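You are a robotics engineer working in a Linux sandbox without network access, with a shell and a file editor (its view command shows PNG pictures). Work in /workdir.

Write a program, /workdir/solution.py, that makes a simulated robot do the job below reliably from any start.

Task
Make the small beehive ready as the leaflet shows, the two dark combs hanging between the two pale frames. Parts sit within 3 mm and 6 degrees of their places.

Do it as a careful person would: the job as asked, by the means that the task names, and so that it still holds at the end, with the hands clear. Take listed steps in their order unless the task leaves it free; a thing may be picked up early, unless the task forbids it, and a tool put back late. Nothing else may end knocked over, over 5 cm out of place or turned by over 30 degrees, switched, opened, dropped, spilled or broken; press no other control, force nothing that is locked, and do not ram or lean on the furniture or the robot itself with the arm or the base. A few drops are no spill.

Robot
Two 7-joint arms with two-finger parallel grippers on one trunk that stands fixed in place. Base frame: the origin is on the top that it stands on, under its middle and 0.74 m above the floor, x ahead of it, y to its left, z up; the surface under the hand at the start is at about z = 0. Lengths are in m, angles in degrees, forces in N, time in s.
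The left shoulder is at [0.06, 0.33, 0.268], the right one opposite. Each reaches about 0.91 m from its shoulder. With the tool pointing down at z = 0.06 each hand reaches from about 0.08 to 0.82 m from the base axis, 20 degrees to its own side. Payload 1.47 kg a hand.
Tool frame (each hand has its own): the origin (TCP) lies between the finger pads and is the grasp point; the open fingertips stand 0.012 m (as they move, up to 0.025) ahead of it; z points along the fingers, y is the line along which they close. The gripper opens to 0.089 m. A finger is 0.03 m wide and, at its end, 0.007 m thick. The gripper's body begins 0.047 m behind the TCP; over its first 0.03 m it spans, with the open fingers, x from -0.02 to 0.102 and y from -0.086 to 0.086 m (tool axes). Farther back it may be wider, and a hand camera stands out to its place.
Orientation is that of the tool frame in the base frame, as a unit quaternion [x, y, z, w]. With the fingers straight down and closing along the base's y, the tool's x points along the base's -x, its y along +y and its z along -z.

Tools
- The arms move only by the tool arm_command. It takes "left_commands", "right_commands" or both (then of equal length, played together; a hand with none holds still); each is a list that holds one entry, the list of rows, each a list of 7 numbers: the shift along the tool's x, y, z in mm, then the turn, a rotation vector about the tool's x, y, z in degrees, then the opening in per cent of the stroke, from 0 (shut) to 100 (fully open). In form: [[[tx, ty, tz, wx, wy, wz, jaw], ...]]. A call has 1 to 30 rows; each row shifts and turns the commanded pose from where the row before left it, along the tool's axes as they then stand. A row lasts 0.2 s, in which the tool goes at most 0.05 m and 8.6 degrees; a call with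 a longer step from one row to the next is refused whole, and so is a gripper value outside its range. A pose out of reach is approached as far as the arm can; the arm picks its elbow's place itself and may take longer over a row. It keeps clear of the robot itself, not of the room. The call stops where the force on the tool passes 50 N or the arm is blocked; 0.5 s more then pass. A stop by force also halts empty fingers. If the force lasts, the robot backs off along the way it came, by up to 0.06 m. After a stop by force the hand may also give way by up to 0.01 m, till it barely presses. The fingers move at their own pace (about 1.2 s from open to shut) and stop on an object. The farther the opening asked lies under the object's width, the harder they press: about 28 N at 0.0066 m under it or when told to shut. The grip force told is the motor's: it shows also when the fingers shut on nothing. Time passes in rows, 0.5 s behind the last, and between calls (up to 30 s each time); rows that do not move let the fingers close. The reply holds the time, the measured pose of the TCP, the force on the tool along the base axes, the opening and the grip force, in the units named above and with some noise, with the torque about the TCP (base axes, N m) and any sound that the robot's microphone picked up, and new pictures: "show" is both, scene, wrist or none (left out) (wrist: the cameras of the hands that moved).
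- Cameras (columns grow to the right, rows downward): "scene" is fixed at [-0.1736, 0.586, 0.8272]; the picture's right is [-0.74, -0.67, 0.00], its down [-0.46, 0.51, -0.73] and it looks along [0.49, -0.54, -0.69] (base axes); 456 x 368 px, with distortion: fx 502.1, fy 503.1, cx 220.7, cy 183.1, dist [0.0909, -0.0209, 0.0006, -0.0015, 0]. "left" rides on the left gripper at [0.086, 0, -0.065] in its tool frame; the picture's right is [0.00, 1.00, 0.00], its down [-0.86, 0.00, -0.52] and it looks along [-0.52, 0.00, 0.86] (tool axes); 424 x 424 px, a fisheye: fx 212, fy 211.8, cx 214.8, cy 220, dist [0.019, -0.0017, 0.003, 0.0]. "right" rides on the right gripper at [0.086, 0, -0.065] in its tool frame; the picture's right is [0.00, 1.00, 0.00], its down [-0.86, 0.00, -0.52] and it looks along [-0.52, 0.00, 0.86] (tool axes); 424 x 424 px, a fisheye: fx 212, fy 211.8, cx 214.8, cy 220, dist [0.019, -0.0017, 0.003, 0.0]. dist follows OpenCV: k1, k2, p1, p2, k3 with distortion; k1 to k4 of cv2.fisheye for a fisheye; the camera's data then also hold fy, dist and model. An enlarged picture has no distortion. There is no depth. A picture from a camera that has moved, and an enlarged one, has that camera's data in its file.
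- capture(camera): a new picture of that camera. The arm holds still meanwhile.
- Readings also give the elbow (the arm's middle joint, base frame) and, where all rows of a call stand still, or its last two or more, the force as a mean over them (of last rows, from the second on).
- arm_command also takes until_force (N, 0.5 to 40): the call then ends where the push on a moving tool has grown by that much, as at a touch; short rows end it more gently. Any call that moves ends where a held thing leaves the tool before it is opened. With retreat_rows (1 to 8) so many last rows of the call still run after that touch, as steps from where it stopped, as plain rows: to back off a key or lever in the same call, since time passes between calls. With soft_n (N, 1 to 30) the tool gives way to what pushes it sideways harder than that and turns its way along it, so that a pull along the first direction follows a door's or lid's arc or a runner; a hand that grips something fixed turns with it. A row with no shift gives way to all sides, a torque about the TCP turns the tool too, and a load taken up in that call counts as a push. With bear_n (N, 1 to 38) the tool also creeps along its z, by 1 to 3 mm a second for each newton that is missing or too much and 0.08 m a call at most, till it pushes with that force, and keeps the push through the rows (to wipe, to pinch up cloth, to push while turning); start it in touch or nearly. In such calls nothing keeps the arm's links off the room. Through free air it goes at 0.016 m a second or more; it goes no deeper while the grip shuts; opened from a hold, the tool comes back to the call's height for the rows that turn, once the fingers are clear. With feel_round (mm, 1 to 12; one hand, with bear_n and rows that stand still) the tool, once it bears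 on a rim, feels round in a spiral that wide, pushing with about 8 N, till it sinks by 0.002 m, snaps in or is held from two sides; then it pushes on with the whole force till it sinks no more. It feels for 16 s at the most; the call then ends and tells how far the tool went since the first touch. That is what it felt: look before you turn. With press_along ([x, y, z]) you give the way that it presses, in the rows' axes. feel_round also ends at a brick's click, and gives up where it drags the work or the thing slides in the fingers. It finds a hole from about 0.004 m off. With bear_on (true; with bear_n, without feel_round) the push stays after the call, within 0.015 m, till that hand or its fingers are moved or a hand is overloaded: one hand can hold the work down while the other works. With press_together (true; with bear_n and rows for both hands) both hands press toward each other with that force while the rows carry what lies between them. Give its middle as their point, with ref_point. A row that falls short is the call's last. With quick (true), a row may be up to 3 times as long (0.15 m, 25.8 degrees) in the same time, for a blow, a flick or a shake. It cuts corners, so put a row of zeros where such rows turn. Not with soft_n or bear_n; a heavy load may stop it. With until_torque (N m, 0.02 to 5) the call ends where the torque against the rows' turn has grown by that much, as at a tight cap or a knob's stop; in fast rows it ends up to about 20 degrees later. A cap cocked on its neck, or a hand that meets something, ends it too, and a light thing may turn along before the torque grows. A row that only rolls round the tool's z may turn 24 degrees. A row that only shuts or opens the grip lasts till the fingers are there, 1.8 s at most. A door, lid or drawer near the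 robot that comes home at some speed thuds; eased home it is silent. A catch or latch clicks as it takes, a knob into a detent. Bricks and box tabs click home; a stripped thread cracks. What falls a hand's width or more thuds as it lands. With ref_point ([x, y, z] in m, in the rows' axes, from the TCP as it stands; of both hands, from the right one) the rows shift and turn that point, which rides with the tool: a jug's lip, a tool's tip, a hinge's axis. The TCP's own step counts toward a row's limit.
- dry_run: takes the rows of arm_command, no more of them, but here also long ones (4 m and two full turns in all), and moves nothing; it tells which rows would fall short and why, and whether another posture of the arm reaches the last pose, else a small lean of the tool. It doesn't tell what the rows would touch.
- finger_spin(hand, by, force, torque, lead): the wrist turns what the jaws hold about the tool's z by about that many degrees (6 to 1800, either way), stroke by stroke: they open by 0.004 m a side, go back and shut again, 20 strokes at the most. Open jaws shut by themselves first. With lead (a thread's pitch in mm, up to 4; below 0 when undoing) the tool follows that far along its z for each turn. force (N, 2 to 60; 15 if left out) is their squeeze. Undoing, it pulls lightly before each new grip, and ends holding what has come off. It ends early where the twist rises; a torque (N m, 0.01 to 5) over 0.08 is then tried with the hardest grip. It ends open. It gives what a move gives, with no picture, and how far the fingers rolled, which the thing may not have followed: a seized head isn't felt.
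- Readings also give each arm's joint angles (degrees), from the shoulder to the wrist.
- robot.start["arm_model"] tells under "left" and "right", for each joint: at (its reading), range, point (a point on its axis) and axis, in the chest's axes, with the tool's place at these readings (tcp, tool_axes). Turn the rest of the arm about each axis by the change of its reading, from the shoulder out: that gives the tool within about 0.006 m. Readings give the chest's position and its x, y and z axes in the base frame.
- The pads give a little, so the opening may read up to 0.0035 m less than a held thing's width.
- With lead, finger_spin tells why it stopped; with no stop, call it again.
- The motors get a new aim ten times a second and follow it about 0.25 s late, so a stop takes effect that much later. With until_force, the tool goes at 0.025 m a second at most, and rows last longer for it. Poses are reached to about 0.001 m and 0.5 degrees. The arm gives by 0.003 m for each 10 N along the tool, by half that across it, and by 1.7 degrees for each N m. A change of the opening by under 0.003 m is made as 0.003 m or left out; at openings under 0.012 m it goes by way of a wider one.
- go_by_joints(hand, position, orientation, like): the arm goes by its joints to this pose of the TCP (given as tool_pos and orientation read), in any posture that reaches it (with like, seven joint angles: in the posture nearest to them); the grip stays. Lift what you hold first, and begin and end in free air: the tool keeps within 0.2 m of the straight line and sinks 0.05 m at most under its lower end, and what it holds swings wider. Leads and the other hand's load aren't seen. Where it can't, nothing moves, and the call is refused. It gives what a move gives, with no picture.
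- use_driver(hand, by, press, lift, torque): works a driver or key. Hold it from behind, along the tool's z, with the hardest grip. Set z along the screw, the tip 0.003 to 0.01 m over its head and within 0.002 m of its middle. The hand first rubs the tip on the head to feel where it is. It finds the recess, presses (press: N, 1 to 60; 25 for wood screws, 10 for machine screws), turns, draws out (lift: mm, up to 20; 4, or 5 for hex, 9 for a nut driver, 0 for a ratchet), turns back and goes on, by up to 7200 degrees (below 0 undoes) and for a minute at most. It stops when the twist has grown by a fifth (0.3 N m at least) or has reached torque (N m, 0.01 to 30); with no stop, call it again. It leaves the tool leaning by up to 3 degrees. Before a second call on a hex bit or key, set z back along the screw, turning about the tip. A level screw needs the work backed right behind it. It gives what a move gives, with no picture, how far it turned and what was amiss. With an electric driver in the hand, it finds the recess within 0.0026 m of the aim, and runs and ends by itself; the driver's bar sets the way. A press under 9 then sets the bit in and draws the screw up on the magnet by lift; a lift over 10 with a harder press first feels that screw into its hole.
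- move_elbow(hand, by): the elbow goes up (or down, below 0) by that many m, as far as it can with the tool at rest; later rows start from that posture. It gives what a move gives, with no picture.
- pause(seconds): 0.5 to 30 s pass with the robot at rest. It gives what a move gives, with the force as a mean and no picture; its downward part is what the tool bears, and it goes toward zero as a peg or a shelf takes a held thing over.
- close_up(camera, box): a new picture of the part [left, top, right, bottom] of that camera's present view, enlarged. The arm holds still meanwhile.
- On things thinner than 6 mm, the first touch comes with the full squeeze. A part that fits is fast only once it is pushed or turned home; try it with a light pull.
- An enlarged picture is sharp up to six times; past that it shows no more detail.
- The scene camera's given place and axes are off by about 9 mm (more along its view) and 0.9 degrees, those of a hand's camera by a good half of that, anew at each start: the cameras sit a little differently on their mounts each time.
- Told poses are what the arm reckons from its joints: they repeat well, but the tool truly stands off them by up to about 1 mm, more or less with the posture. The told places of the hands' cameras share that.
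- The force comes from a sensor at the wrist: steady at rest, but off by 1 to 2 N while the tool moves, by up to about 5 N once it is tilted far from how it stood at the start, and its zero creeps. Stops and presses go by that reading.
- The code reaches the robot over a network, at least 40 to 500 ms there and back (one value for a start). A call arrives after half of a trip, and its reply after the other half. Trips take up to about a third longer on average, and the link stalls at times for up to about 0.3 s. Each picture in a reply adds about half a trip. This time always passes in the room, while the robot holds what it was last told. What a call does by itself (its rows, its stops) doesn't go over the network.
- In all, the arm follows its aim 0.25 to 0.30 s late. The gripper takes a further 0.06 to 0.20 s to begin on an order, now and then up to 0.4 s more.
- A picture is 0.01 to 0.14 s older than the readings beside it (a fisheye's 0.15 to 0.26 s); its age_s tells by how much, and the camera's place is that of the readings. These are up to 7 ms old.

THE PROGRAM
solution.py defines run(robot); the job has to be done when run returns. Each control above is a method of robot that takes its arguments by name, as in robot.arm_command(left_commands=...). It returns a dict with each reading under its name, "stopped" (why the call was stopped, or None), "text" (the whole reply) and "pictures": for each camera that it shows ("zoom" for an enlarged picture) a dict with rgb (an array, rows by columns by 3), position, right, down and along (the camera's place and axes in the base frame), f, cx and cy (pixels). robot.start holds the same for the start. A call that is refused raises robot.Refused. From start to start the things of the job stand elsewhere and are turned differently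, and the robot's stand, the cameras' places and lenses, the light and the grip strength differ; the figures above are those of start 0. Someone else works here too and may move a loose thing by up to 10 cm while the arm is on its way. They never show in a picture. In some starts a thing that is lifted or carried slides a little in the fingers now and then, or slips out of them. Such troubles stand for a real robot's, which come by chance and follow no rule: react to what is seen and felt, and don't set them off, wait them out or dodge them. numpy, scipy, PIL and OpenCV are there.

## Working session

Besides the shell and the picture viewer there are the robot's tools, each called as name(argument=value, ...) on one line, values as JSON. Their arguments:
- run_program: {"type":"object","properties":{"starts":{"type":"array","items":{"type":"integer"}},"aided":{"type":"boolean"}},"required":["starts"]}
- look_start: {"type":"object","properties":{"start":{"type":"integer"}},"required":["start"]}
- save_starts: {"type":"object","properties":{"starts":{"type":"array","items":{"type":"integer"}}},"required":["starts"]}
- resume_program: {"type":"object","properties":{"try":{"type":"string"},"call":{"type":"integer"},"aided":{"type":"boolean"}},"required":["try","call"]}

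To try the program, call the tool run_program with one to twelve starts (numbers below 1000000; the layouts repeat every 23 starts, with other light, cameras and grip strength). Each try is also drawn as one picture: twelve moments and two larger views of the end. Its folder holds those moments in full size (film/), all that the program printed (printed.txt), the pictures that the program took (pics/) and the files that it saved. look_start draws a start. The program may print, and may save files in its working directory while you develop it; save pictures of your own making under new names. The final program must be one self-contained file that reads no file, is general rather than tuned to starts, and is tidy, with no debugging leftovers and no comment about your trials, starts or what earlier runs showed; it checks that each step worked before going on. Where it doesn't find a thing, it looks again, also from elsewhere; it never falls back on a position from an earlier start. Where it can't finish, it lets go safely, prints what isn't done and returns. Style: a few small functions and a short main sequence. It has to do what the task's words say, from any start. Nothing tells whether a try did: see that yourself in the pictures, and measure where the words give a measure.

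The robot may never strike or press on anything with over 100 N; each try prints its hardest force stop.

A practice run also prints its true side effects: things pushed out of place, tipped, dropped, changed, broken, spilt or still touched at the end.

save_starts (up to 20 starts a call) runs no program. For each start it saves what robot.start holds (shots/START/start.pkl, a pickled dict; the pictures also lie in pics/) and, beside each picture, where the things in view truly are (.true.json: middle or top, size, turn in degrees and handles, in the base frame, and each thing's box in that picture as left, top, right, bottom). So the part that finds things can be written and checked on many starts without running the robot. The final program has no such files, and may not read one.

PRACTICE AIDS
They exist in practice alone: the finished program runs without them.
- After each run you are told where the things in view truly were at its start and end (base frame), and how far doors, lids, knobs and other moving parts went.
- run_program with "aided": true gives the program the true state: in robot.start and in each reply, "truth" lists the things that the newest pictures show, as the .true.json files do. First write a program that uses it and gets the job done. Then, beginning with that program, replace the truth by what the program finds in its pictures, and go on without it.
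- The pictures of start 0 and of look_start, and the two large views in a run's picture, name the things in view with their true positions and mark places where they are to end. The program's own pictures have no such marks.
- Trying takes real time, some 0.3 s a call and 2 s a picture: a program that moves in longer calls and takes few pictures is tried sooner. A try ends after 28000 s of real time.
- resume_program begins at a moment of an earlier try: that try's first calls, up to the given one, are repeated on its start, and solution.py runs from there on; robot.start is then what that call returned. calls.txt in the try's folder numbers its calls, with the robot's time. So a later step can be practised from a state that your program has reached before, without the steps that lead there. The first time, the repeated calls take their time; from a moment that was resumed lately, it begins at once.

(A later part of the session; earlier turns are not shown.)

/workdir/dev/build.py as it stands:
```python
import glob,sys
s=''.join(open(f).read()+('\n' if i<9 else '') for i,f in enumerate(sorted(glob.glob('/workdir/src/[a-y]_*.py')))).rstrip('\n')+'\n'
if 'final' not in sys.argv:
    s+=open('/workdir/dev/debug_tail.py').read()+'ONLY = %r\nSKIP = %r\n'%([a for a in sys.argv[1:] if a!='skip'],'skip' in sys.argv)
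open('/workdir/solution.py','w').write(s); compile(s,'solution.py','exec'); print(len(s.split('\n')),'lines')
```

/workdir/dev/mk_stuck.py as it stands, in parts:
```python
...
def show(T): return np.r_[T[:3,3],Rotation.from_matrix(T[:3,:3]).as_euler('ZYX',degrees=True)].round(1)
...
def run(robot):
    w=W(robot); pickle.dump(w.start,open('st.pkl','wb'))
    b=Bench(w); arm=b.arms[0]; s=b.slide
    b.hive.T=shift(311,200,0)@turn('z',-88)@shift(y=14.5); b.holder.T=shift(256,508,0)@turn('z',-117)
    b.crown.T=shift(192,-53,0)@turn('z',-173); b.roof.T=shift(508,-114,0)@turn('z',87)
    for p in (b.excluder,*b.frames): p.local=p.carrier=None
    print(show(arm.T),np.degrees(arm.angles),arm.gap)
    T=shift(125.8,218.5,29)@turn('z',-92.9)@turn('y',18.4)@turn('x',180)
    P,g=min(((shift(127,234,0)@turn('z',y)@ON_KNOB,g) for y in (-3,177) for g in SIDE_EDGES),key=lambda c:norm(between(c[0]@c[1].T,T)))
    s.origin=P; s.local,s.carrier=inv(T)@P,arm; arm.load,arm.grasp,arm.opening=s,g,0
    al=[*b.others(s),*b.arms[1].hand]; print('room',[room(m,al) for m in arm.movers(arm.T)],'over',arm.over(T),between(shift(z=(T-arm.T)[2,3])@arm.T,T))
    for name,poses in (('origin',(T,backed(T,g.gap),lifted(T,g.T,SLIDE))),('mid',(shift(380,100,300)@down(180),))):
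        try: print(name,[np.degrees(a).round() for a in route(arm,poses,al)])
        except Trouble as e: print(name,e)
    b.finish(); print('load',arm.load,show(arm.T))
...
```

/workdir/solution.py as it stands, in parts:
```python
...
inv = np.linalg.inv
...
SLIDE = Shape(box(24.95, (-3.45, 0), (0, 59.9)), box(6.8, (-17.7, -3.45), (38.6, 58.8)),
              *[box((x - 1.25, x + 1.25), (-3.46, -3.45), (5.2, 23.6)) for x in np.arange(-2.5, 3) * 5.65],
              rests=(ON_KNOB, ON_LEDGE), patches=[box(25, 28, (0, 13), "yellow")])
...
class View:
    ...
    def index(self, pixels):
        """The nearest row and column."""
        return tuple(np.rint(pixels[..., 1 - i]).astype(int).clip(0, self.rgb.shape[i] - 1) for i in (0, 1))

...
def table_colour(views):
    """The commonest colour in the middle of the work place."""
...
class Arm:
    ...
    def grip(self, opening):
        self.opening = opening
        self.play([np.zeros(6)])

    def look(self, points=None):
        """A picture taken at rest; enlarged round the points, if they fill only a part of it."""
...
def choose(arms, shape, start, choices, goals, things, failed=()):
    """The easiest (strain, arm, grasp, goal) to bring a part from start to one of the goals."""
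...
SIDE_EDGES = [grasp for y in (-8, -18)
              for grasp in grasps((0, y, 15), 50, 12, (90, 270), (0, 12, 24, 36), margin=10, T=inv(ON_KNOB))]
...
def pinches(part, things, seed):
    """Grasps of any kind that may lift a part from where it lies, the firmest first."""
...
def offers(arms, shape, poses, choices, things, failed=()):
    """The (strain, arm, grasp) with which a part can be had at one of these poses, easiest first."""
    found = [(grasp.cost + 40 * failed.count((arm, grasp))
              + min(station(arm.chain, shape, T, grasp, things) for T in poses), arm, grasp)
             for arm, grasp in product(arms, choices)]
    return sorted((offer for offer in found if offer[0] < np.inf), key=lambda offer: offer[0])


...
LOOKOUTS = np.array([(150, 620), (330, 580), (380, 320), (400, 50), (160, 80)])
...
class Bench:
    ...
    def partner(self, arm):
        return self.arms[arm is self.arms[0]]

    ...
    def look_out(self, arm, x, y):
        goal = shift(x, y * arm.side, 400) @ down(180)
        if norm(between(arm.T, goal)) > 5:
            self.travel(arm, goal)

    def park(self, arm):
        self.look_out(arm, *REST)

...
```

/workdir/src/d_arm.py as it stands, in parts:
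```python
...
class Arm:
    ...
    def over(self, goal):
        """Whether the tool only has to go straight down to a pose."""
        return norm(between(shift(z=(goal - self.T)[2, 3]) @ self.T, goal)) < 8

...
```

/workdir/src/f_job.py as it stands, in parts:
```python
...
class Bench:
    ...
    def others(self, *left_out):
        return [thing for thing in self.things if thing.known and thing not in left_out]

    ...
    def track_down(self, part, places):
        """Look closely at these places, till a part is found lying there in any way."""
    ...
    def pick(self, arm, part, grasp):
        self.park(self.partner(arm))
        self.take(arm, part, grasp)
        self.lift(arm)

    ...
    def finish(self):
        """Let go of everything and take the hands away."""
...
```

```bash
cd /workdir; cat runs/041_start275/printed.txt | head -20; tail -3 runs/041_start275/calls.txt; sed -n '200,282p;294,520p' src/f_job.py
```

```text
entrance slide: the left arm has no free way
entrance slide: the grip missed
entrance slide: the left arm has no free way
entrance slide: the left arm has no free way
entrance slide: the left arm has no free way
entrance slide: the left arm has no free way
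entrance slide: the left arm has no free way
entrance slide: the left arm has no free way
Stopped: the left arm has no free way. Not done: entrance slide, crown board, feed bung, queen cage, roof
500 929.3 s arm_command
501 930.2 s arm_command
502 931.1 s arm_command
            if not views:
                continue
            finds = []
            if part.base.known:
                self.watch_base(part, views)
                finds = self.found_in_place(part, place, views)
            finds.append(hunt(part.shape, views, self.others(part), place, part.shape.radius + 40))
            for score, T in finds:
                if score > best:
                    best, part.T = score, T
            if best > SURE:
                break

    def measure(self, thing, views, spread, axes=None, effort=100):
        hands = [part for arm in self.arms if arm.camera is not views[-1].camera for part in arm.hand]
        return fit(thing, views, spread, [*self.others(), *hands], axes, effort)

    def follow(self, thing, views, spread, axes=None, margin=0.06, sags=(0,)):
        """Correct a known pose. A far one, sought round the pose lowered by each of sags, counts only
        if it fits better by the margin. Gives the share of edges met, and how far the thing has moved."""
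        start, points, shares = thing.T, thing.points, []
        best = SEEN - 0.1, SEEN - 0.1, start
        tries = (0, np.minimum(spread, 0.6), 25, 0), *[(sag, spread, 100, margin) for sag in sags]
        for sag, width, effort, handicap in tries:
            thing.T = shift(z=-sag) @ start
            self.measure(thing, views, width, axes, effort)
            shares.append(self.measure(thing, views, spread, axes, 0))
            if shares[-1] - handicap > best[0]:
                best = shares[-1] - handicap, shares[-1], thing.T
        _, share, thing.T = best
        return np.nan if np.isnan(shares[1]) else share, norm(thing.points - points, axis=1).max()

    def take(self, arm, part, grasp):
        """Come over the part, look twice on the way to it, and grip it."""
        height, tilt = (3, 3) if part.askew else (0.5, 0.3) if part.carrier is self.holder else (2, 0.3)
        spread = 4, 4, height, tilt, tilt, 4
        part.tried.append((arm, grasp))
        arm.grip(grasp.gap)
        if part.carrier in self.arms:
            self.travel(arm, part.T @ grasp.T, part.T @ grasp.T @ shift(z=-80))
        else:
            self.travel(arm, *approach(part.shape, part.T, grasp))
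        if part is self.excluder:
            arm.move(arm.T @ shift(y=60))     # edge-on it shows too little
        views = [arm.look(part.points)]
        if self.measure(part, views, spread) < SEEN:
            raise Trouble("it is not where it was")
        arm.move(part.T @ grasp.T @ shift(z=-40))
        views.append(arm.look(part.points))
        share, moved = self.follow(part, views[1:], spread)
        if share < SEEN:
            raise Trouble("it is not where it was")
        if moved < 3:
            self.follow(part, views, spread)
        goal = part.T @ grasp.T
        arm.align(goal @ shift(z=-24))
        if not arm.slide((goal - arm.T)[:3, 3].round(), 3, until_force=4) and between(arm.T, goal)[2] > 2.5:
            raise Trouble("the fingers met something")
        arm.grip(0)
        if not grasp.width - 4.5 < arm.gap < grasp.gap - 2.5:
            raise Trouble("the grip missed")
        if part.carrier in (None, self.holder):
            part.origin = part.T
        part.rest_on(arm)
        arm.load, arm.grasp, part.puts = part, grasp, 0
        part.local = twist(between(np.eye(4), part.local @ grasp.T) * (1, 0, 1, 0, 1, 0)) @ inv(grasp.T)

    def pick(self, arm, part, grasp):
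        self.park(self.partner(arm))
        self.take(arm, part, grasp)
        self.lift(arm)

    def lift(self, arm):
        height = (lifted(arm.T, inv(arm.load.local), arm.load.shape) - arm.T)[2, 3]
        if not (arm.slide((0, 0, 24), 4) and arm.slide((0, 0, height - 24), 12)):
            raise Trouble("it did not come up")

    def let_go(self, arm):
        arm.load = None
        arm.grip(arm.grasp.gap)
        arm.move(arm.T @ shift(z=-24), 6)
        arm.move(backed(arm.T, arm.gap))

        self.let_go(arm)

    def slippage(self, arm, views, margin):
        """Measure the load in the fingers. Gives how far it has moved there."""
        part = arm.load
        y = arm.T[:3, 1]
        x = np.cross(y, (0, 0, 1)) / norm(y[:2])
        axes = pose(apply(arm.T, (0, 0, 15)), np.c_[x, y, np.cross(x, y)])
        spread = 1.6, 0.6, 4.5, 0.4, 4, 5 if part.shape is FLOAT else 0.4
        return self.follow(part, views, spread, axes, margin, sags=(0, 14))[1]

    def watch_hive(self, view):
        if self.follow(self.hive, [view], (4, 4, 0.5, 0, 0, 2))[0] < SEEN - 0.05:
            raise Trouble("the hive is not where it was")

    def watch_base(self, part, views):
        self.follow(part.base, views, (2, 2, 0.5, 0, 0, 0.7), margin=0.1)

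    def sight(self, arm, place):
        """Look at the load and at its place, and correct the base's pose."""
        part = arm.load
        view = arm.look(np.r_[part.points, apply(part.base.T @ place, part.shape.points)])
        self.watch_base(part, [view])
        return view

    def put(self, arm):
        """Bring the load over its place, see how it sits in the fingers, and ease it home."""
        part = arm.load
        part.puts += 1
        place = min(part.places, key=lambda place: station(
            arm.chain, part.shape, shift(z=part.fall) @ part.base.T @ place, arm.grasp, self.others(part)))
        lead = 0, 0, 78 * (part in self.frames)
        off_wall, lean = (-7, 4) if part is self.slide else (0, 0)

        def above(z, x=0, y=0, yaw=0, tilt=0):
            return part.base.T @ shift(x, y, z) @ place @ turn("z", yaw) @ turn("x", tilt) @ inv(part.local)

        def height():
            return (apply(part.T, lead) - apply(part.base.T @ place, lead))[2]

        def lower(z, step, force):
            return height() < z + 0.5 or arm.slide((0, 0, z - height()), step, until_force=force)

        def straighten():
            return not lean or arm.move(part.T @ turn("x", 1 - lean) @ inv(part.local))

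        self.travel(arm, above(part.fall), backed(above(part.fall), arm.grasp.gap),
                    shift(10, 10, 12) @ lifted(above(0, y=off_wall), inv(part.local), part.shape))
        wide = arm.look(np.r_[part.points, self.hive.points])
        self.watch_hive(wide)
        arm.slide((-10, -10, -12))
        self.slippage(arm, [wide.carried(arm.hand[0]), self.sight(arm, place)], 0.04)
        arm.align(above(height(), y=off_wall), apply(part.local, lead))
        if not lower(part.entry + 8, 5, 5):
            raise Slid("it met something")
        stop = next((z for z in range(part.fall, 0, -1)
                     if room(hand_at(above(z - 1), arm.grasp.gap)[0], self.others(part)) < 0.5), -10)
        for tries, (x, y, yaw) in enumerate(NUDGES):
            if self.slippage(arm, [self.sight(arm, place)], 0.13) > 4:
                raise Slid("it slid in the fingers")
            arm.align(above(part.entry + 4, x, y, yaw, lean), apply(part.local, lead))
            if lower(max(4, stop, part.entry - 14), 1.5, 3) and straighten() and lower(max(4, stop), 5, 5):
                if part.shape in (TROUGH, FLOAT):     # they have play, and the tool drifts on the way down
                    arm.centre(above(height(), x, y), apply(part.local, lead), until_force=3)
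                if lower(stop, 1, 3):
                    break
            if part.shape.period == ROUND and height() > part.slack and tries > 10:
                arm.feel()      # a last resort, as it may drag the hive
            if height() < part.slack:
                break
            arm.slide((0, 0, max(2, part.entry + 4 - height())), 5)
        else:
            raise Trouble("it would not go in")
        part.carrier, part.local = part.base, place
        self.let_go(arm)

    def check(self, arm, part):
        """See that a part sits in its place."""
        if part is not self.roof:
            self.watch_hive(arm.look(self.hive.points))
        middle, points = part.middle, part.points
        share, _ = self.follow(part, [arm.look(points)], (3, 3, 3, 2, 2, 2), margin=0.25)
        if share < SEEN - 0.05 or norm(part.middle - middle) > 2.5 or (part.points - points)[:, 2].max() > 5:
            raise Trouble("it does not sit right")

    def hand_over(self, part, giver, held, taker, grasp, T):
        """Take a part as it lies, and pass it to the other hand at T."""
        if giver.load is None:
            self.pick(giver, part, held)
        self.slippage(giver, [giver.look(part.points)], 0.13)
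        self.travel(giver, T @ inv(part.local) @ shift(z=-80), T @ inv(part.local))
        part.askew = True
        self.take(taker, part, grasp)
        self.let_go(giver)
        self.park(giver)

    def relay(self, part, holds):
        """Lay a part where either hand can take it. Tells whether there is a way to."""
        shape, things = part.shape, self.others(part)
        spots = (T for T in free_spots(shape, part.T, things) if all(
            any(station(arm.chain, shape, T, hold, things) < np.inf for hold in holds) for arm in self.arms))
        _, arm, hold, spot = choose(self.arms, shape, part.T, holds, list(islice(spots, 8)), things, part.tried)
        if arm:
            self.pick(arm, part, hold)
            self.set_down(arm, spot)
        return bool(arm)

    def push(self, part):
        """Push a part out of a tight spot with the shut fingers."""
        _, arm, T, way = choose_push(self.arms, part, self.others(part))
        if arm is None:
            raise Trouble("no arm can reach it")
        self.park(self.partner(arm))
        arm.grip(0)
        self.travel(arm, pose(way) @ T, T, backed(T, 0))
        arm.align(T @ shift(z=-24))
        arm.move(shift(z=-6) @ T, 2, until_force=3)
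        arm.slide((0, 0, 1))
        start = arm.T
        arm.slide(way, 5, until_force=9)
        part.T = pose((arm.T - start)[:3, 3] * 0.9) @ part.T
        arm.slide(way * -0.06 + (0, 0, 3))
        arm.move(backed(arm.T, 0), 10)
        arm.grip(89)

    def fetch(self, part):
        """Get the part into a hand that can put it in its place."""
        for _ in range(4):
            if not (part.known and part.base.known):
                raise Trouble("it is not to be seen")
            shape, things = part.shape, self.others(part)
            _, arm, grasp, _ = choose(self.arms, shape, part.T, GRASPS[shape], part.goals, things, part.tried)
            if arm:
                return self.pick(arm, part, grasp)
            edges = SIDE_EDGES * (shape is SLIDE)
            holds = edges + pinches(part, things, len(part.tried))
            givers = offers(self.arms, shape, [part.T], holds, things, part.tried)
            takers = offers(self.arms, shape, part.goals, GRASPS[shape], things, part.tried)
            helpers = [(grasp.cost, arm, grasp) for grasp, arm in product(edges, self.arms)]
            plans = handovers(givers, sorted(helpers, key=lambda offer: offer[0]), takers, things)
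            for plan in plans:
                self.hand_over(part, *plan)
            if plans:
                return
            _, arm, hold, _ = choose(self.arms, shape, part.T, holds, part.goals, things, part.tried)
            if arm:
                return self.pick(arm, part, hold)
            if not (givers and self.relay(part, holds)):
                self.push(part)
            self.track_down(part, [part.middle])
        raise Trouble("no arm can take it")

    def draw_back(self):
        """Raise the hands over everything, each with its load if it still has one."""
        for arm in sorted(self.arms, key=lambda arm: arm.load is not None):
            part, arm.load = arm.load, None
            if part and arm.gap > max(2, arm.grasp.width - 4.5):
                arm.load = part
                self.lift(arm)
            elif part or arm.T[2, 3] < 350:
                if part and part.carrier is arm:
                    part.lose()
                arm.grip(max(arm.opening, arm.gap + 6))
                arm.move(backed(arm.T, arm.gap), 10)

    def put_aside(self, arm):
        """Set the load down where it came from, or else on the bare table."""
        shape, origin, things = arm.load.shape, arm.load.origin, self.others(arm.load)
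        self.park(self.partner(arm))
        for T in (origin, *free_spots(shape, origin, things), *free_spots(shape, arm.load.T, things)):
            if arm.over(T @ inv(arm.load.local)) or station(arm.chain, shape, T, arm.grasp, things) < np.inf:
                return self.set_down(arm, T)
        raise Trouble("there is no room to set it down")

    def recover(self, part, trouble, attempt):
        """Get ready for a new attempt."""
        self.draw_back()
        for arm in self.arms:
            if arm.load and (isinstance(trouble, Refusal) or part.puts > 3 or arm.grasp not in GRASPS[part.shape]):
                self.put_aside(arm)
        if isinstance(trouble, Refusal) and part.known:
            return
        if part.carrier not in self.arms:
            if part.known:
                part.last_seen = part.middle
            views = self.survey()
            self.locate(views)
            self.track_down(part, self.whereabouts(part, views))
        elif attempt % 2 == 0 or not isinstance(trouble, Slid):
            self.locate(self.survey())

    def install(self, part):
        last = None
        for attempt in range(ATTEMPTS):
            try:
                if last:
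                    self.recover(part, last, attempt)
                if part.carrier is None and part.seated(2 + 0.3 * attempt):
                    return part.rest_on(part.base)
                if part.carrier not in self.arms:
                    self.fetch(part)
                arm = part.carrier
                self.put(arm)
                return self.check(arm, part)
            except Trouble as trouble:
                print(f"{part.name}: {trouble}")
                last = trouble
        raise last

    def finish(self):
        """Let go of everything and take the hands away."""
        with suppress(Trouble):
            self.draw_back()
        for arm in sorted(self.arms, key=lambda arm: arm.load is None):
            with suppress(Trouble):
                if arm.load:
                    self.put_aside(arm)
                self.park(arm)


def run(robot):
    bench = Bench(robot)
    waiting = list(bench.parts)
    try:
        bench.find_all()
        while waiting:
            bench.install(waiting[0])
```

```bash
cd /workdir/dev; python3 - <<'E'
src=open('mk_stuck.py').read()
i=src.index("    print(show(arm.T),np.degrees(arm.angles)")
j=src.index("'''%") if "'''%" in src else src.rindex("'''")
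body='''    arm.grip(60)
    b.track_down(s,[np.array([101.,234,5])])
    print('slide',s.known and show(s.T))
    try:
        holds=SIDE_EDGES+pinches(s,b.others(s),0)
        _,a,hold,_=choose(b.arms,SLIDE,s.T,holds,s.goals,b.others(s),s.tried)
        if a is None:
            a,hold=[o[1:3] for o in offers(b.arms,SLIDE,[s.T],holds,b.others(s),s.tried)][0]
        b.pick(a,s,hold)
        print('held',a.gap,show(a.T),'over',a.over(s.origin@inv(s.local)))
    except (Trouble,IndexError) as e: print('pick',repr(e))
    b.finish(); print('load',[a.load for a in b.arms],show(arm.T))
'''
open('mk_stuck2.py','w').write(src[:i]+body+src[j:])
E
tail -5 mk_stuck2.py; python3 mk_stuck2.py; cd ..; python3 -m py_compile solution.py && echo ok; sed -n '/^def offers/,/^def /p' src/*.py; sed -n '/def track_down/,/^    def /p' src/f_job.py | head -14
```

```text
        b.pick(a,s,hold)
        print('held',a.gap,show(a.T),'over',a.over(s.origin@inv(s.local)))
    except (Trouble,IndexError) as e: print('pick',repr(e))
    b.finish(); print('load',[a.load for a in b.arms],show(arm.T))
'''%(st['arm_model'],st['chest position']))
1758 lines
ok
def offers(arms, shape, poses, choices, things, failed=()):
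    """The (strain, arm, grasp) with which a part can be had at one of these poses, easiest first."""
    found = [(grasp.cost + 40 * failed.count((arm, grasp))
              + min(station(arm.chain, shape, T, grasp, things) for T in poses), arm, grasp)
             for arm, grasp in product(arms, choices)]
    return sorted((offer for offer in found if offer[0] < np.inf), key=lambda offer: offer[0])


def meeting(giver, held, taker, grasp, things):
    def track_down(self, part, places):
        """Look closely at these places, till a part is found lying there in any way."""
        part.local, part.carrier, part.askew, best = None, None, True, LIKELY
        for place in places:
            corners, views = place + (part.shape.radius + 20) * np.array(list(product(SIDES, repeat=3))), []
            for arm in self.by_distance(place):
                if len(views) < 2:
                    views += self.circle(arm, corners)
            if not views:
                continue
            finds = []
            if part.base.known:
                self.watch_base(part, views)
                finds = self.found_in_place(part, place, views)
```

resume_program(try="041_start275", call=490)

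```text
start 275: the program crashed; ended at 936 s after 17 calls; force stops 0; side effects: none; picture: runs/043_start275/film.png
truly, at the start (base frame, m): hive box middle [0.311, 0.199, 0.06], turned -88.0 degrees; foundation frame middle [0.228, 0.454, 0.062], turned -117.0 degrees; comb frame middle [0.265, 0.526, 0.062], turned -117.0 degrees; comb frame middle [0.21, 0.419, 0.062], turned -117.0 degrees; foundation frame middle [0.247, 0.49, 0.062], turned -117.0 degrees; queen excluder middle [0.287, 0.568, 0.061], turned -117.0 degrees; entrance slide middle [0.185, 0.267, 0.005], turned 90.0 degrees; feeder trough middle [0.458, 0.456, 0.049], turned -97.0 degrees; cork float middle [0.489, 0.239, 0.045], turned -170.0 degrees; cork float middle [0.448, 0.568, 0.045], turned 162.0 degrees; crown board middle [0.192, -0.053, 0.012], turned -173.0 degrees; queen cage middle [0.374, -0.17, 0.027], turned 141.0 degrees; feed bung middle [0.286, -0.172, 0.01], turned 52.0 degrees; hive roof middle [0.508, -0.114, 0.029], turned 87.0 degrees; frame holder middle [0.256, 0.508, 0.051], turned -117.0 degrees
truly, at the end (base frame, m): hive box middle [0.311, 0.2, 0.06], turned -88.0 degrees; foundation frame middle [0.323, 0.285, 0.066], turned 93.0 degrees; comb frame middle [0.326, 0.213, 0.066], turned 92.0 degrees; comb frame middle [0.324, 0.249, 0.066], turned -88.0 degrees; foundation frame middle [0.326, 0.177, 0.066], turned 92.0 degrees; queen excluder middle [0.328, 0.153, 0.061], turned 92.0 degrees; entrance slide middle [0.101, 0.234, 0.005], turned 11.0 degrees; feeder trough middle [0.329, 0.119, 0.061], turned 92.0 degrees; cork float middle [0.303, 0.117, 0.061], turned 92.0 degrees; cork float middle [0.354, 0.119, 0.061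], turned -178.0 degrees; crown board middle [0.192, -0.053, 0.012], turned -173.0 degrees; queen cage middle [0.374, -0.17, 0.027], turned 141.0 degrees; feed bung middle [0.286, -0.172, 0.01], turned 52.0 degrees; hive roof middle [0.508, -0.114, 0.029], turned 87.0 degrees; frame holder middle [0.256, 0.508, 0.051], turned -117.0 degrees; cherry jar middle [0.265, -0.94, 0.041], turned -10.0 degrees
/tools/robot_link.py", line 74, in <module>
  File "solution.py", line 1780, in run
    b.track_down(s,[np.array([101.,234,5])])
    ~~~~~~~~~~~~^^^^^^^^^^^^^^^^^^^^^^^^^^^^
  File "solution.py", line 1436, in track_down
    self.watch_base(part, views)
    ~~~~~~~~~~~~~~~^^^^^^^^^^^^^
  File "solution.py", line 1542, in watch_base
    self.follow(part.base, views, (2, 2, 0.5, 0, 0, 0.7), margin=0.1)
    ~~~~~~~~~~~^^^^^^^^^^^^^^^^^^^^^^^^^^^^^^^^^^^^^^^^^^^^^^^^^^^^^^
  File "solution.py", line 1457, in follow
    self.measure(thing, views, width, axes, effort)
    ~~~~~~~~~~~~^^^^^^^^^^^^^^^^^^^^^^^^^^^^^^^^^^^
  File "solution.py", line 1447, in measure
    return fit(thing, views, spread, [*self.others(), *hands], axes, effort)
  File "solution.py", line 594, in fit
    step = search(marks, slopes, moves, effort)
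  File "solution.py", line 551, in search
    score = sum(mark.support(poses, pick, max(1, size * min(scale, 0.6) / 3)) for mark, pick in zip(marks, picks))
  File "solution.py", line 551, in <genexpr>
    score = sum(mark.support(poses, pick, max(1, size * min(scale, 0.6) / 3)) for mark, pick in zip(marks, picks))
                ~~~~~~~~~~~~^^^^^^^^^^^^^^^^^^^^^^^^^^^^^^^^^^^^^^^^^^^^^^^^^
  File "solution.py", line 501, in support
    near, ways = view.nearness(blur), direction(self.across[used])
                 ~~~~~~~~~~~~~^^^^^^
  File "solution.py", line 357, in nearness
    return np.minimum(cv2.GaussianBlur(self.ridges, (0, 0), blur) * 2.5 * blur, 1)
                                       ^^^^^^^^^^^
    val = self.func(instance)
  File "solution.py", line 346, in ridges
    down, right = np.gradient(self.tint * np.float32((1, 1.5, 1.5)), axis=(0, 1))
                              ^^^^^^^^^
    val = self.func(instance)
  File "solution.py", line 341, in tint
    return self.camera.tint(cv2.GaussianBlur(np.float32(self.rgb), (0, 0), 0.7))
           ~~~~~~~~~~~~~~~~^^^^^^^^^^^^^^^^^^^^^^^^^^^^^^^^^^^^^^^^^^^^^^^^^^^^^
  File "solution.py", line 315, in tint
    logs = np.log((np.minimum(rgb, 255) / self.table + 0.1) / 1.1)
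                   ~~~~~~~~~~~~~~~~~~~~~^~~~~~~~~~~~
TypeError: unsupported operand type(s) for /: 'float' and 'NoneType'
```

```bash
cd /workdir; grep -n "\.table\b" src/*.py; sed -n '/def find_all/,/^    def /p;/def survey/,/^    def /p' src/f_job.py; sed -n '/^class Camera/,/^class /p' src/*.py | head -50
```

```text
src/c_vision.py:46:        self.mount, self.table = np.eye(4), None
src/c_vision.py:50:        logs = np.log((np.minimum(rgb, 255) / self.table + 0.1) / 1.1)
src/c_vision.py:101:        apart = [(self.tint - self.camera.tint(self.camera.table * ratio)) / spread / leeway
src/f_job.py:88:            arm.camera.table = table_colour(views[-len(LOOKOUTS):])
    def survey(self):
        """Views of the whole table, from other places than the time before."""
        views, detour = [], next(self.detours)
        for arm in self.arms:
            self.park(self.partner(arm))
            for place in LOOKOUTS + detour:
                self.look_out(arm, *place)
                views.append(arm.look())
            arm.camera.table = table_colour(views[-len(LOOKOUTS):])
            self.park(arm)
        return views

    def circle(self, arm, points):
    def find_all(self):
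        for arm in self.arms:
            arm.move(shift(z=max(0, 400 - arm.T[2, 3])) @ arm.T, 40)
        for _ in range(3):
            views = self.survey()
            if find(self.hive, views, self.others(self.hive)) > SEEN - 0.1:
                break
        else:
            raise Trouble("the hive is not to be seen")
        find(self.leaflet, views, self.others(), range(-116, -63, 4))
        for arm in self.by_distance(self.hive.middle)[::-1]:
            close, wide = self.circle(arm, self.hive.points), [view for view in views if view.camera is arm.camera]
            for passes in range(1, 5):
                if calibrate(arm.camera, self.hive, close, wide) > SEEN + 0.2 and passes > 1:
                    break
        self.locate(views)
        if not all(part.known for part in self.parts):
            self.locate(self.survey())

    def confirm(self, thing, views):
class Camera:
    """What is learnt of a hand camera: how it truly sits, and how it sees the table."""

    def __init__(self):
        self.mount, self.table = np.eye(4), None

    def tint(self, rgb):
        """Brightness, red over green and green over blue, as logarithms against the table."""
        logs = np.log((np.minimum(rgb, 255) / self.table + 0.1) / 1.1)
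        return np.float32(logs @ [[1 / 3, 1, 0], [1 / 3, -1, 1], [1 / 3, 0, -1]])


class View:
```

```bash
cd /workdir/dev; python3 - <<'E'
s=open('mk_stuck2.py').read()
s=s.replace("    arm.grip(60)\n","""    arm.grip(60)
    for a in b.arms:
        b.park(b.partner(a)); vs=[]
        for place in LOOKOUTS[:3]:
            b.look_out(a,*place); vs.append(a.look())
        a.camera.table=table_colour(vs); b.park(a)
""")
open('mk_stuck2.py','w').write(s)
E
python3 mk_stuck2.py; cd ..; python3 -m py_compile solution.py && echo ok; grep -n "^LOOKOUTS" -A2 src/*.py; tail -24 solution.py | cut -c1-200
```

```text
1758 lines
ok
src/f_job.py:5:LOOKOUTS = np.array([(150, 620), (330, 580), (380, 320), (400, 50), (160, 80)])
src/f_job.py-6-NUDGES = sorted([(0, 0, -0.5), (0, 0, 0.5), (0, -3.5, 0), (0, 3.5, 0),
src/f_job.py-7-                 *[(x, y, 0) for x, y in product(range(-2, 3), repeat=2) if x * x + y * y < 5]],
        return g
def run(robot):
    w=W(robot); pickle.dump(w.start,open('st.pkl','wb'))
    b=Bench(w); arm=b.arms[0]; s=b.slide
    b.hive.T=shift(311,200,0)@turn('z',-88)@shift(y=14.5); b.holder.T=shift(256,508,0)@turn('z',-117)
    b.crown.T=shift(192,-53,0)@turn('z',-173); b.roof.T=shift(508,-114,0)@turn('z',87)
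    for p in (b.excluder,*b.frames): p.local=p.carrier=None
    arm.grip(60)
    for a in b.arms:
        b.park(b.partner(a)); vs=[]
        for place in LOOKOUTS[:3]:
            b.look_out(a,*place); vs.append(a.look())
        a.camera.table=table_colour(vs); b.park(a)
    b.track_down(s,[np.array([101.,234,5])])
    print('slide',s.known and show(s.T))
    try:
        holds=SIDE_EDGES+pinches(s,b.others(s),0)
        _,a,hold,_=choose(b.arms,SLIDE,s.T,holds,s.goals,b.others(s),s.tried)
        if a is None:
            a,hold=[o[1:3] for o in offers(b.arms,SLIDE,[s.T],holds,b.others(s),s.tried)][0]
        b.pick(a,s,hold)
        print('held',a.gap,show(a.T),'over',a.over(s.origin@inv(s.local)))
    except (Trouble,IndexError) as e: print('pick',repr(e))
    b.finish(); print('load',[a.load for a in b.arms],show(arm.T))
```

resume_program(try="041_start275", call=490)

```text
start 275: the program ran to its end; ended at 1039 s after 61 calls; force stops 0; side effects: none; picture: runs/044_start275/film.png
truly, at the start (base frame, m): hive box middle [0.311, 0.199, 0.06], turned -88.0 degrees; foundation frame middle [0.228, 0.454, 0.062], turned -117.0 degrees; comb frame middle [0.265, 0.526, 0.062], turned -117.0 degrees; comb frame middle [0.21, 0.419, 0.062], turned -117.0 degrees; foundation frame middle [0.247, 0.49, 0.062], turned -117.0 degrees; queen excluder middle [0.287, 0.568, 0.061], turned -117.0 degrees; entrance slide middle [0.185, 0.267, 0.005], turned 90.0 degrees; feeder trough middle [0.458, 0.456, 0.049], turned -97.0 degrees; cork float middle [0.489, 0.239, 0.045], turned -170.0 degrees; cork float middle [0.448, 0.568, 0.045], turned 162.0 degrees; crown board middle [0.192, -0.053, 0.012], turned -173.0 degrees; queen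 cage middle [0.374, -0.17, 0.027], turned 141.0 degrees; feed bung middle [0.286, -0.172, 0.01], turned 52.0 degrees; hive roof middle [0.508, -0.114, 0.029], turned 87.0 degrees; frame holder middle [0.256, 0.508, 0.051], turned -117.0 degrees
truly, at the end (base frame, m): hive box middle [0.311, 0.2, 0.06], turned -88.0 degrees; foundation frame middle [0.323, 0.285, 0.066], turned 93.0 degrees; comb frame middle [0.326, 0.213, 0.066], turned 92.0 degrees; comb frame middle [0.324, 0.249, 0.066], turned -88.0 degrees; foundation frame middle [0.326, 0.177, 0.066], turned 92.0 degrees; queen excluder middle [0.328, 0.153, 0.061], turned 92.0 degrees; entrance slide middle [0.108, 0.234, 0.005], turned 8.0 degrees; feeder trough middle [0.329, 0.119, 0.061], turned 92.0 degrees; cork float middle [0.303, 0.117, 0.061], turned 92.0 degrees; cork float middle [0.354, 0.119, 0.061], turned -178.0 degrees; crown board middle [0.192, -0.053, 0.012], turned -173.0 degrees; queen cage middle [0.374, -0.17, 0.027], turned 141.0 degrees; feed bung middle [0.286, -0.172, 0.01], turned 52.0 degrees; hive roof middle [0.508, -0.114, 0.029], turned 87.0 degrees; cherry jar middle [0.265, -0.94, 0.041], turned -10.0 degrees; boiler thermometer middle [0.39, -0.98, 0.102], turned -90.0 degrees
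1.5, -21.5] 0.0601 [-0.1, -0.2, 0.6] None []
  go [163.  223.4 239.9] [44.9, -73.9, 0.7, 162.2, 0.6, 91.8, -21.9] 0.0601 [0.2, -0.2, 0.3] None []
  go [225.2 248.9 279.7] [27.1, -62.3, -0.5, 152.6, -0.5, 89.7, 60.1] 0.0601 [0.5, -0.2, 0.2] None []
slide [ 94.2 262.5   2.   12.4  -4.2  69.5]
  ar [225.2 248.9 279.9] [27.2, -62.3, -0.5, 152.6, -0.5, 89.7, 60.0] 0.0601 [0.1, 0.0, 0.0] None []
  go [110.  127.6 183.1] [77.0, -22.4, 2.2, 145.9, -2.2, 86.5, 3.0] 0.0601 [0.4, -0.2, 0.3] None []
  ar [112.3 198.7  61.7] [73.3, -18.0, -0.9, 166.4, -3.5, 63.0, -4.1] 0.0601 [0.3, 0.0, 0.4] None []
  ar [108.8 209.6  48.3] [74.0, -22.4, 0.3, 172.2, -4.8, 57.9, -4.1] 0.0601 [0.2, -0.2, 0.3] None []
  ar [107.  220.6  27.5] [73.3, -18.9, 0.4, 174.8, -5.4, 51.8, -3.7] 0.0601 [0.4, -0.2, 0.2] None []
  ar [106.9 220.5  27.8] [73.3, -18.9, 0.5, 174.8, -5.4, 51.9, -3.7] 0.0499 [0.0, -0.2, 0.4] None []
  ar [106.9 221.3  51.6] [75.1, -26.3, -1.3, 174.2, -5.6, 59.9, -3.8] 0.0499 [0.1, -0.1, -0.2] None []
  ar [106.6 220.9 188.8] [75.6, -47.6, -0.6, 160.5, -4.1, 94.8, -5.8] 0.0499 [0.3, -0.3, -0.1] None []
held 49.9 [ 106.6  220.9  188.8  -81.7   27.9 -179.4] over True
  ar [106.6 221.3 212.5] [75.4, -48.6, -0.3, 157.1, -3.9, 99.2, -6.2] 0.0499 [0.3, -0.4, 0.3] None []
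  ar [106.6 221.2 213.6] [75.4, -48.7, -0.3, 157.0, -3.9, 99.4, -6.2] 0.0499 [0.2, -0.2, 0.0] None []
  ar [108.  220.5 213.4] [75.1, -48.3, -0.5, 156.8, -4.0, 99.2, -6.1] 0.0499 [0.2, 0.2, 0.0] None []
  ar [109.1 220.6  67.6] [74.4, -30.3, -1.1, 173.2, -5.3, 64.8, -4.4] 0.0499 [-0.1, 0.0, 0.1] None []
  ar [109.5 221.2  47.6] [73.9, -24.9, -1.0, 174.2, -5.8, 58.6, -4.0] 0.0499 [0.2, -0.1, 0.4] None []
  ar [109.8 219.7  27.8] [73.5, -18.5, -0.8, 174.4, -6.2, 51.8, -3.5] 0.0499 [0.2, -0.3, 0.5] stopped in row 22 (left hand): the force on the tool changed by as much as was asked; the commanded pose now lies on the row's line, as far along as the tool got []
  ar [109.8 219.7  27.7] [73.5, -18.5, -0.8, 174.5, -6.2, 51.8, -3.5] 0.0601 [0.2, -0.2, 0.0] None []
  ar [110.8 208.6  49.4] [74.0, -22.2, -0.3, 171.9, -5.1, 58.1, -3.9] 0.0601 [0.3, 0.1, 0.3] None []
  ar [119.5 140.1 180.1] [74.1, -26.5, 1.9, 149.2, -2.4, 85.0, -4.9] 0.0601 [0.0, -0.5, 0.2] None []
  go [414.4 345.1 290.9] [-2.0, -12.1, 0.4, 117.6, -1.3, 88.5, -42.1] 0.0601 [-0.2, -0.3, 0.0] None []
  go [150.  799.4 399.6] [-62.6, 1.9, -17.0, 86.5, 0.6, 91.6, -79.6] 0.0601 [-0.3, -0.2, 0.1] None []
load [None, None] [150.  799.4 399.6   0.    0.  180. ]
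```

```bash
cd /workdir; cp solution.py old/harness_044.py; cd dev; python3 build.py final; cd ..; python3 -m py_compile solution.py && echo compiled; diff old/solution_041.py solution.py; echo long: $(awk 'length>120' solution.py | wc -l); grep -nE "pickle|open\(|truth|aided|np\.save|imwrite" solution.py; tail -18 solution.py; cp solution.py old/solution_final.py
```

```text
1758 lines
compiled
867a868,871
>     def over(self, goal):
>         """Whether the tool only has to go straight down to a pose."""
>         return norm(between(shift(z=(goal - self.T)[2, 3]) @ self.T, goal)) < 8
> 
1515c1519,1522
<         self.travel(arm, tool, backed(tool, arm.grasp.gap), lifted(tool, inv(part.local), part.shape))
---
>         if arm.over(tool):
>             arm.align(shift(z=(arm.T - tool)[2, 3]) @ tool)
>         else:
>             self.travel(arm, tool, backed(tool, arm.grasp.gap), lifted(tool, inv(part.local), part.shape))
1689c1696
<             if station(arm.chain, shape, T, arm.grasp, things) < np.inf:
---
>             if arm.over(T @ inv(arm.load.local)) or station(arm.chain, shape, T, arm.grasp, things) < np.inf:
long: 0
            with suppress(Trouble):
                if arm.load:
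                    self.put_aside(arm)
                self.park(arm)


def run(robot):
    bench = Bench(robot)
    waiting = list(bench.parts)
    try:
        bench.find_all()
        while waiting:
            bench.install(waiting[0])
            waiting.pop(0)
    except Trouble as trouble:
        print(f"Stopped: {trouble}. Not done:", ", ".join(part.name for part in waiting))
    finally:
        bench.finish()
```

View /workdir/runs/044_start275/film.png

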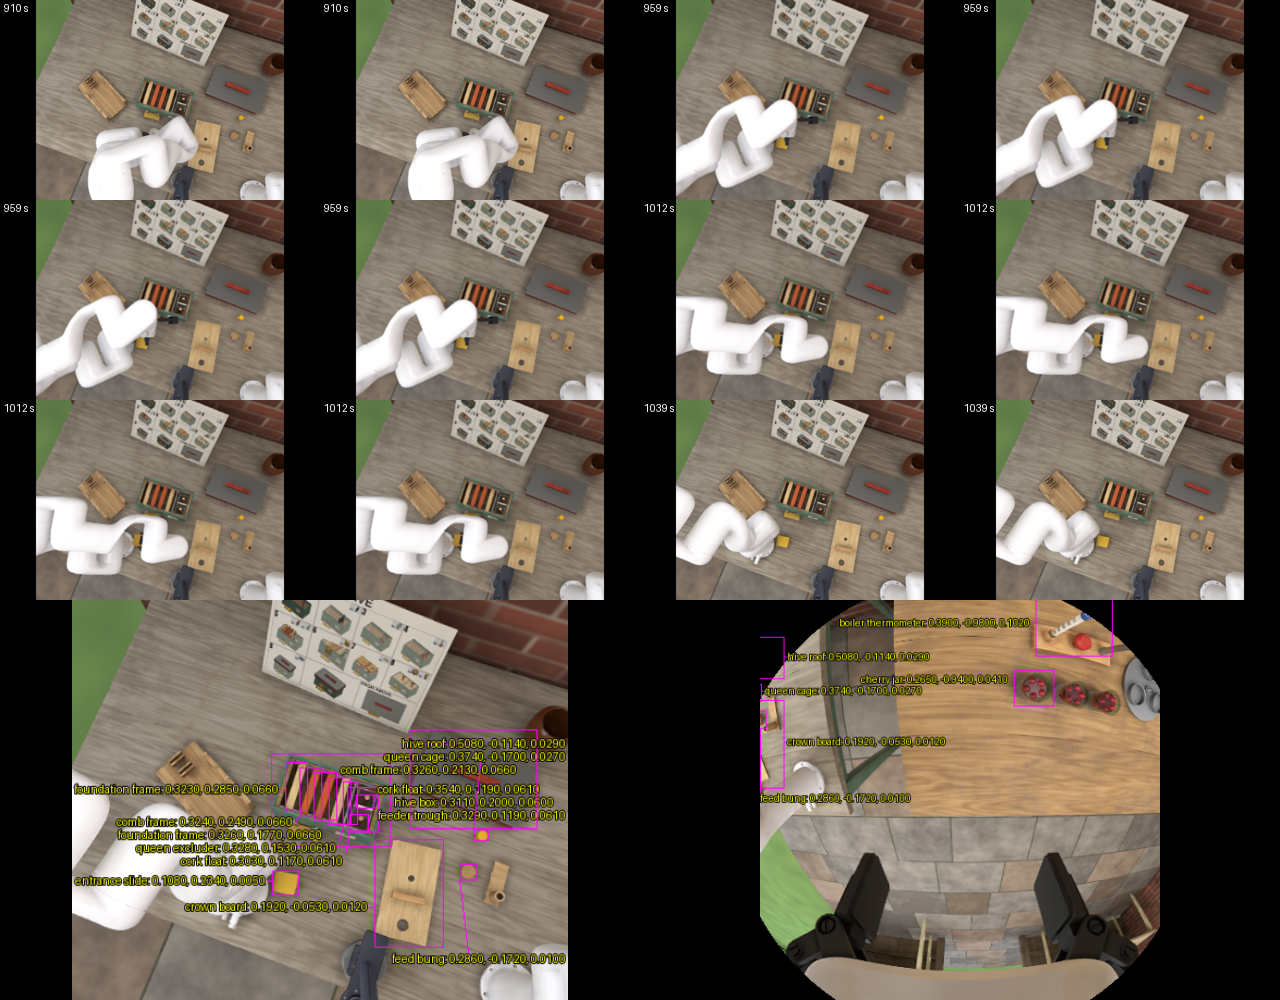

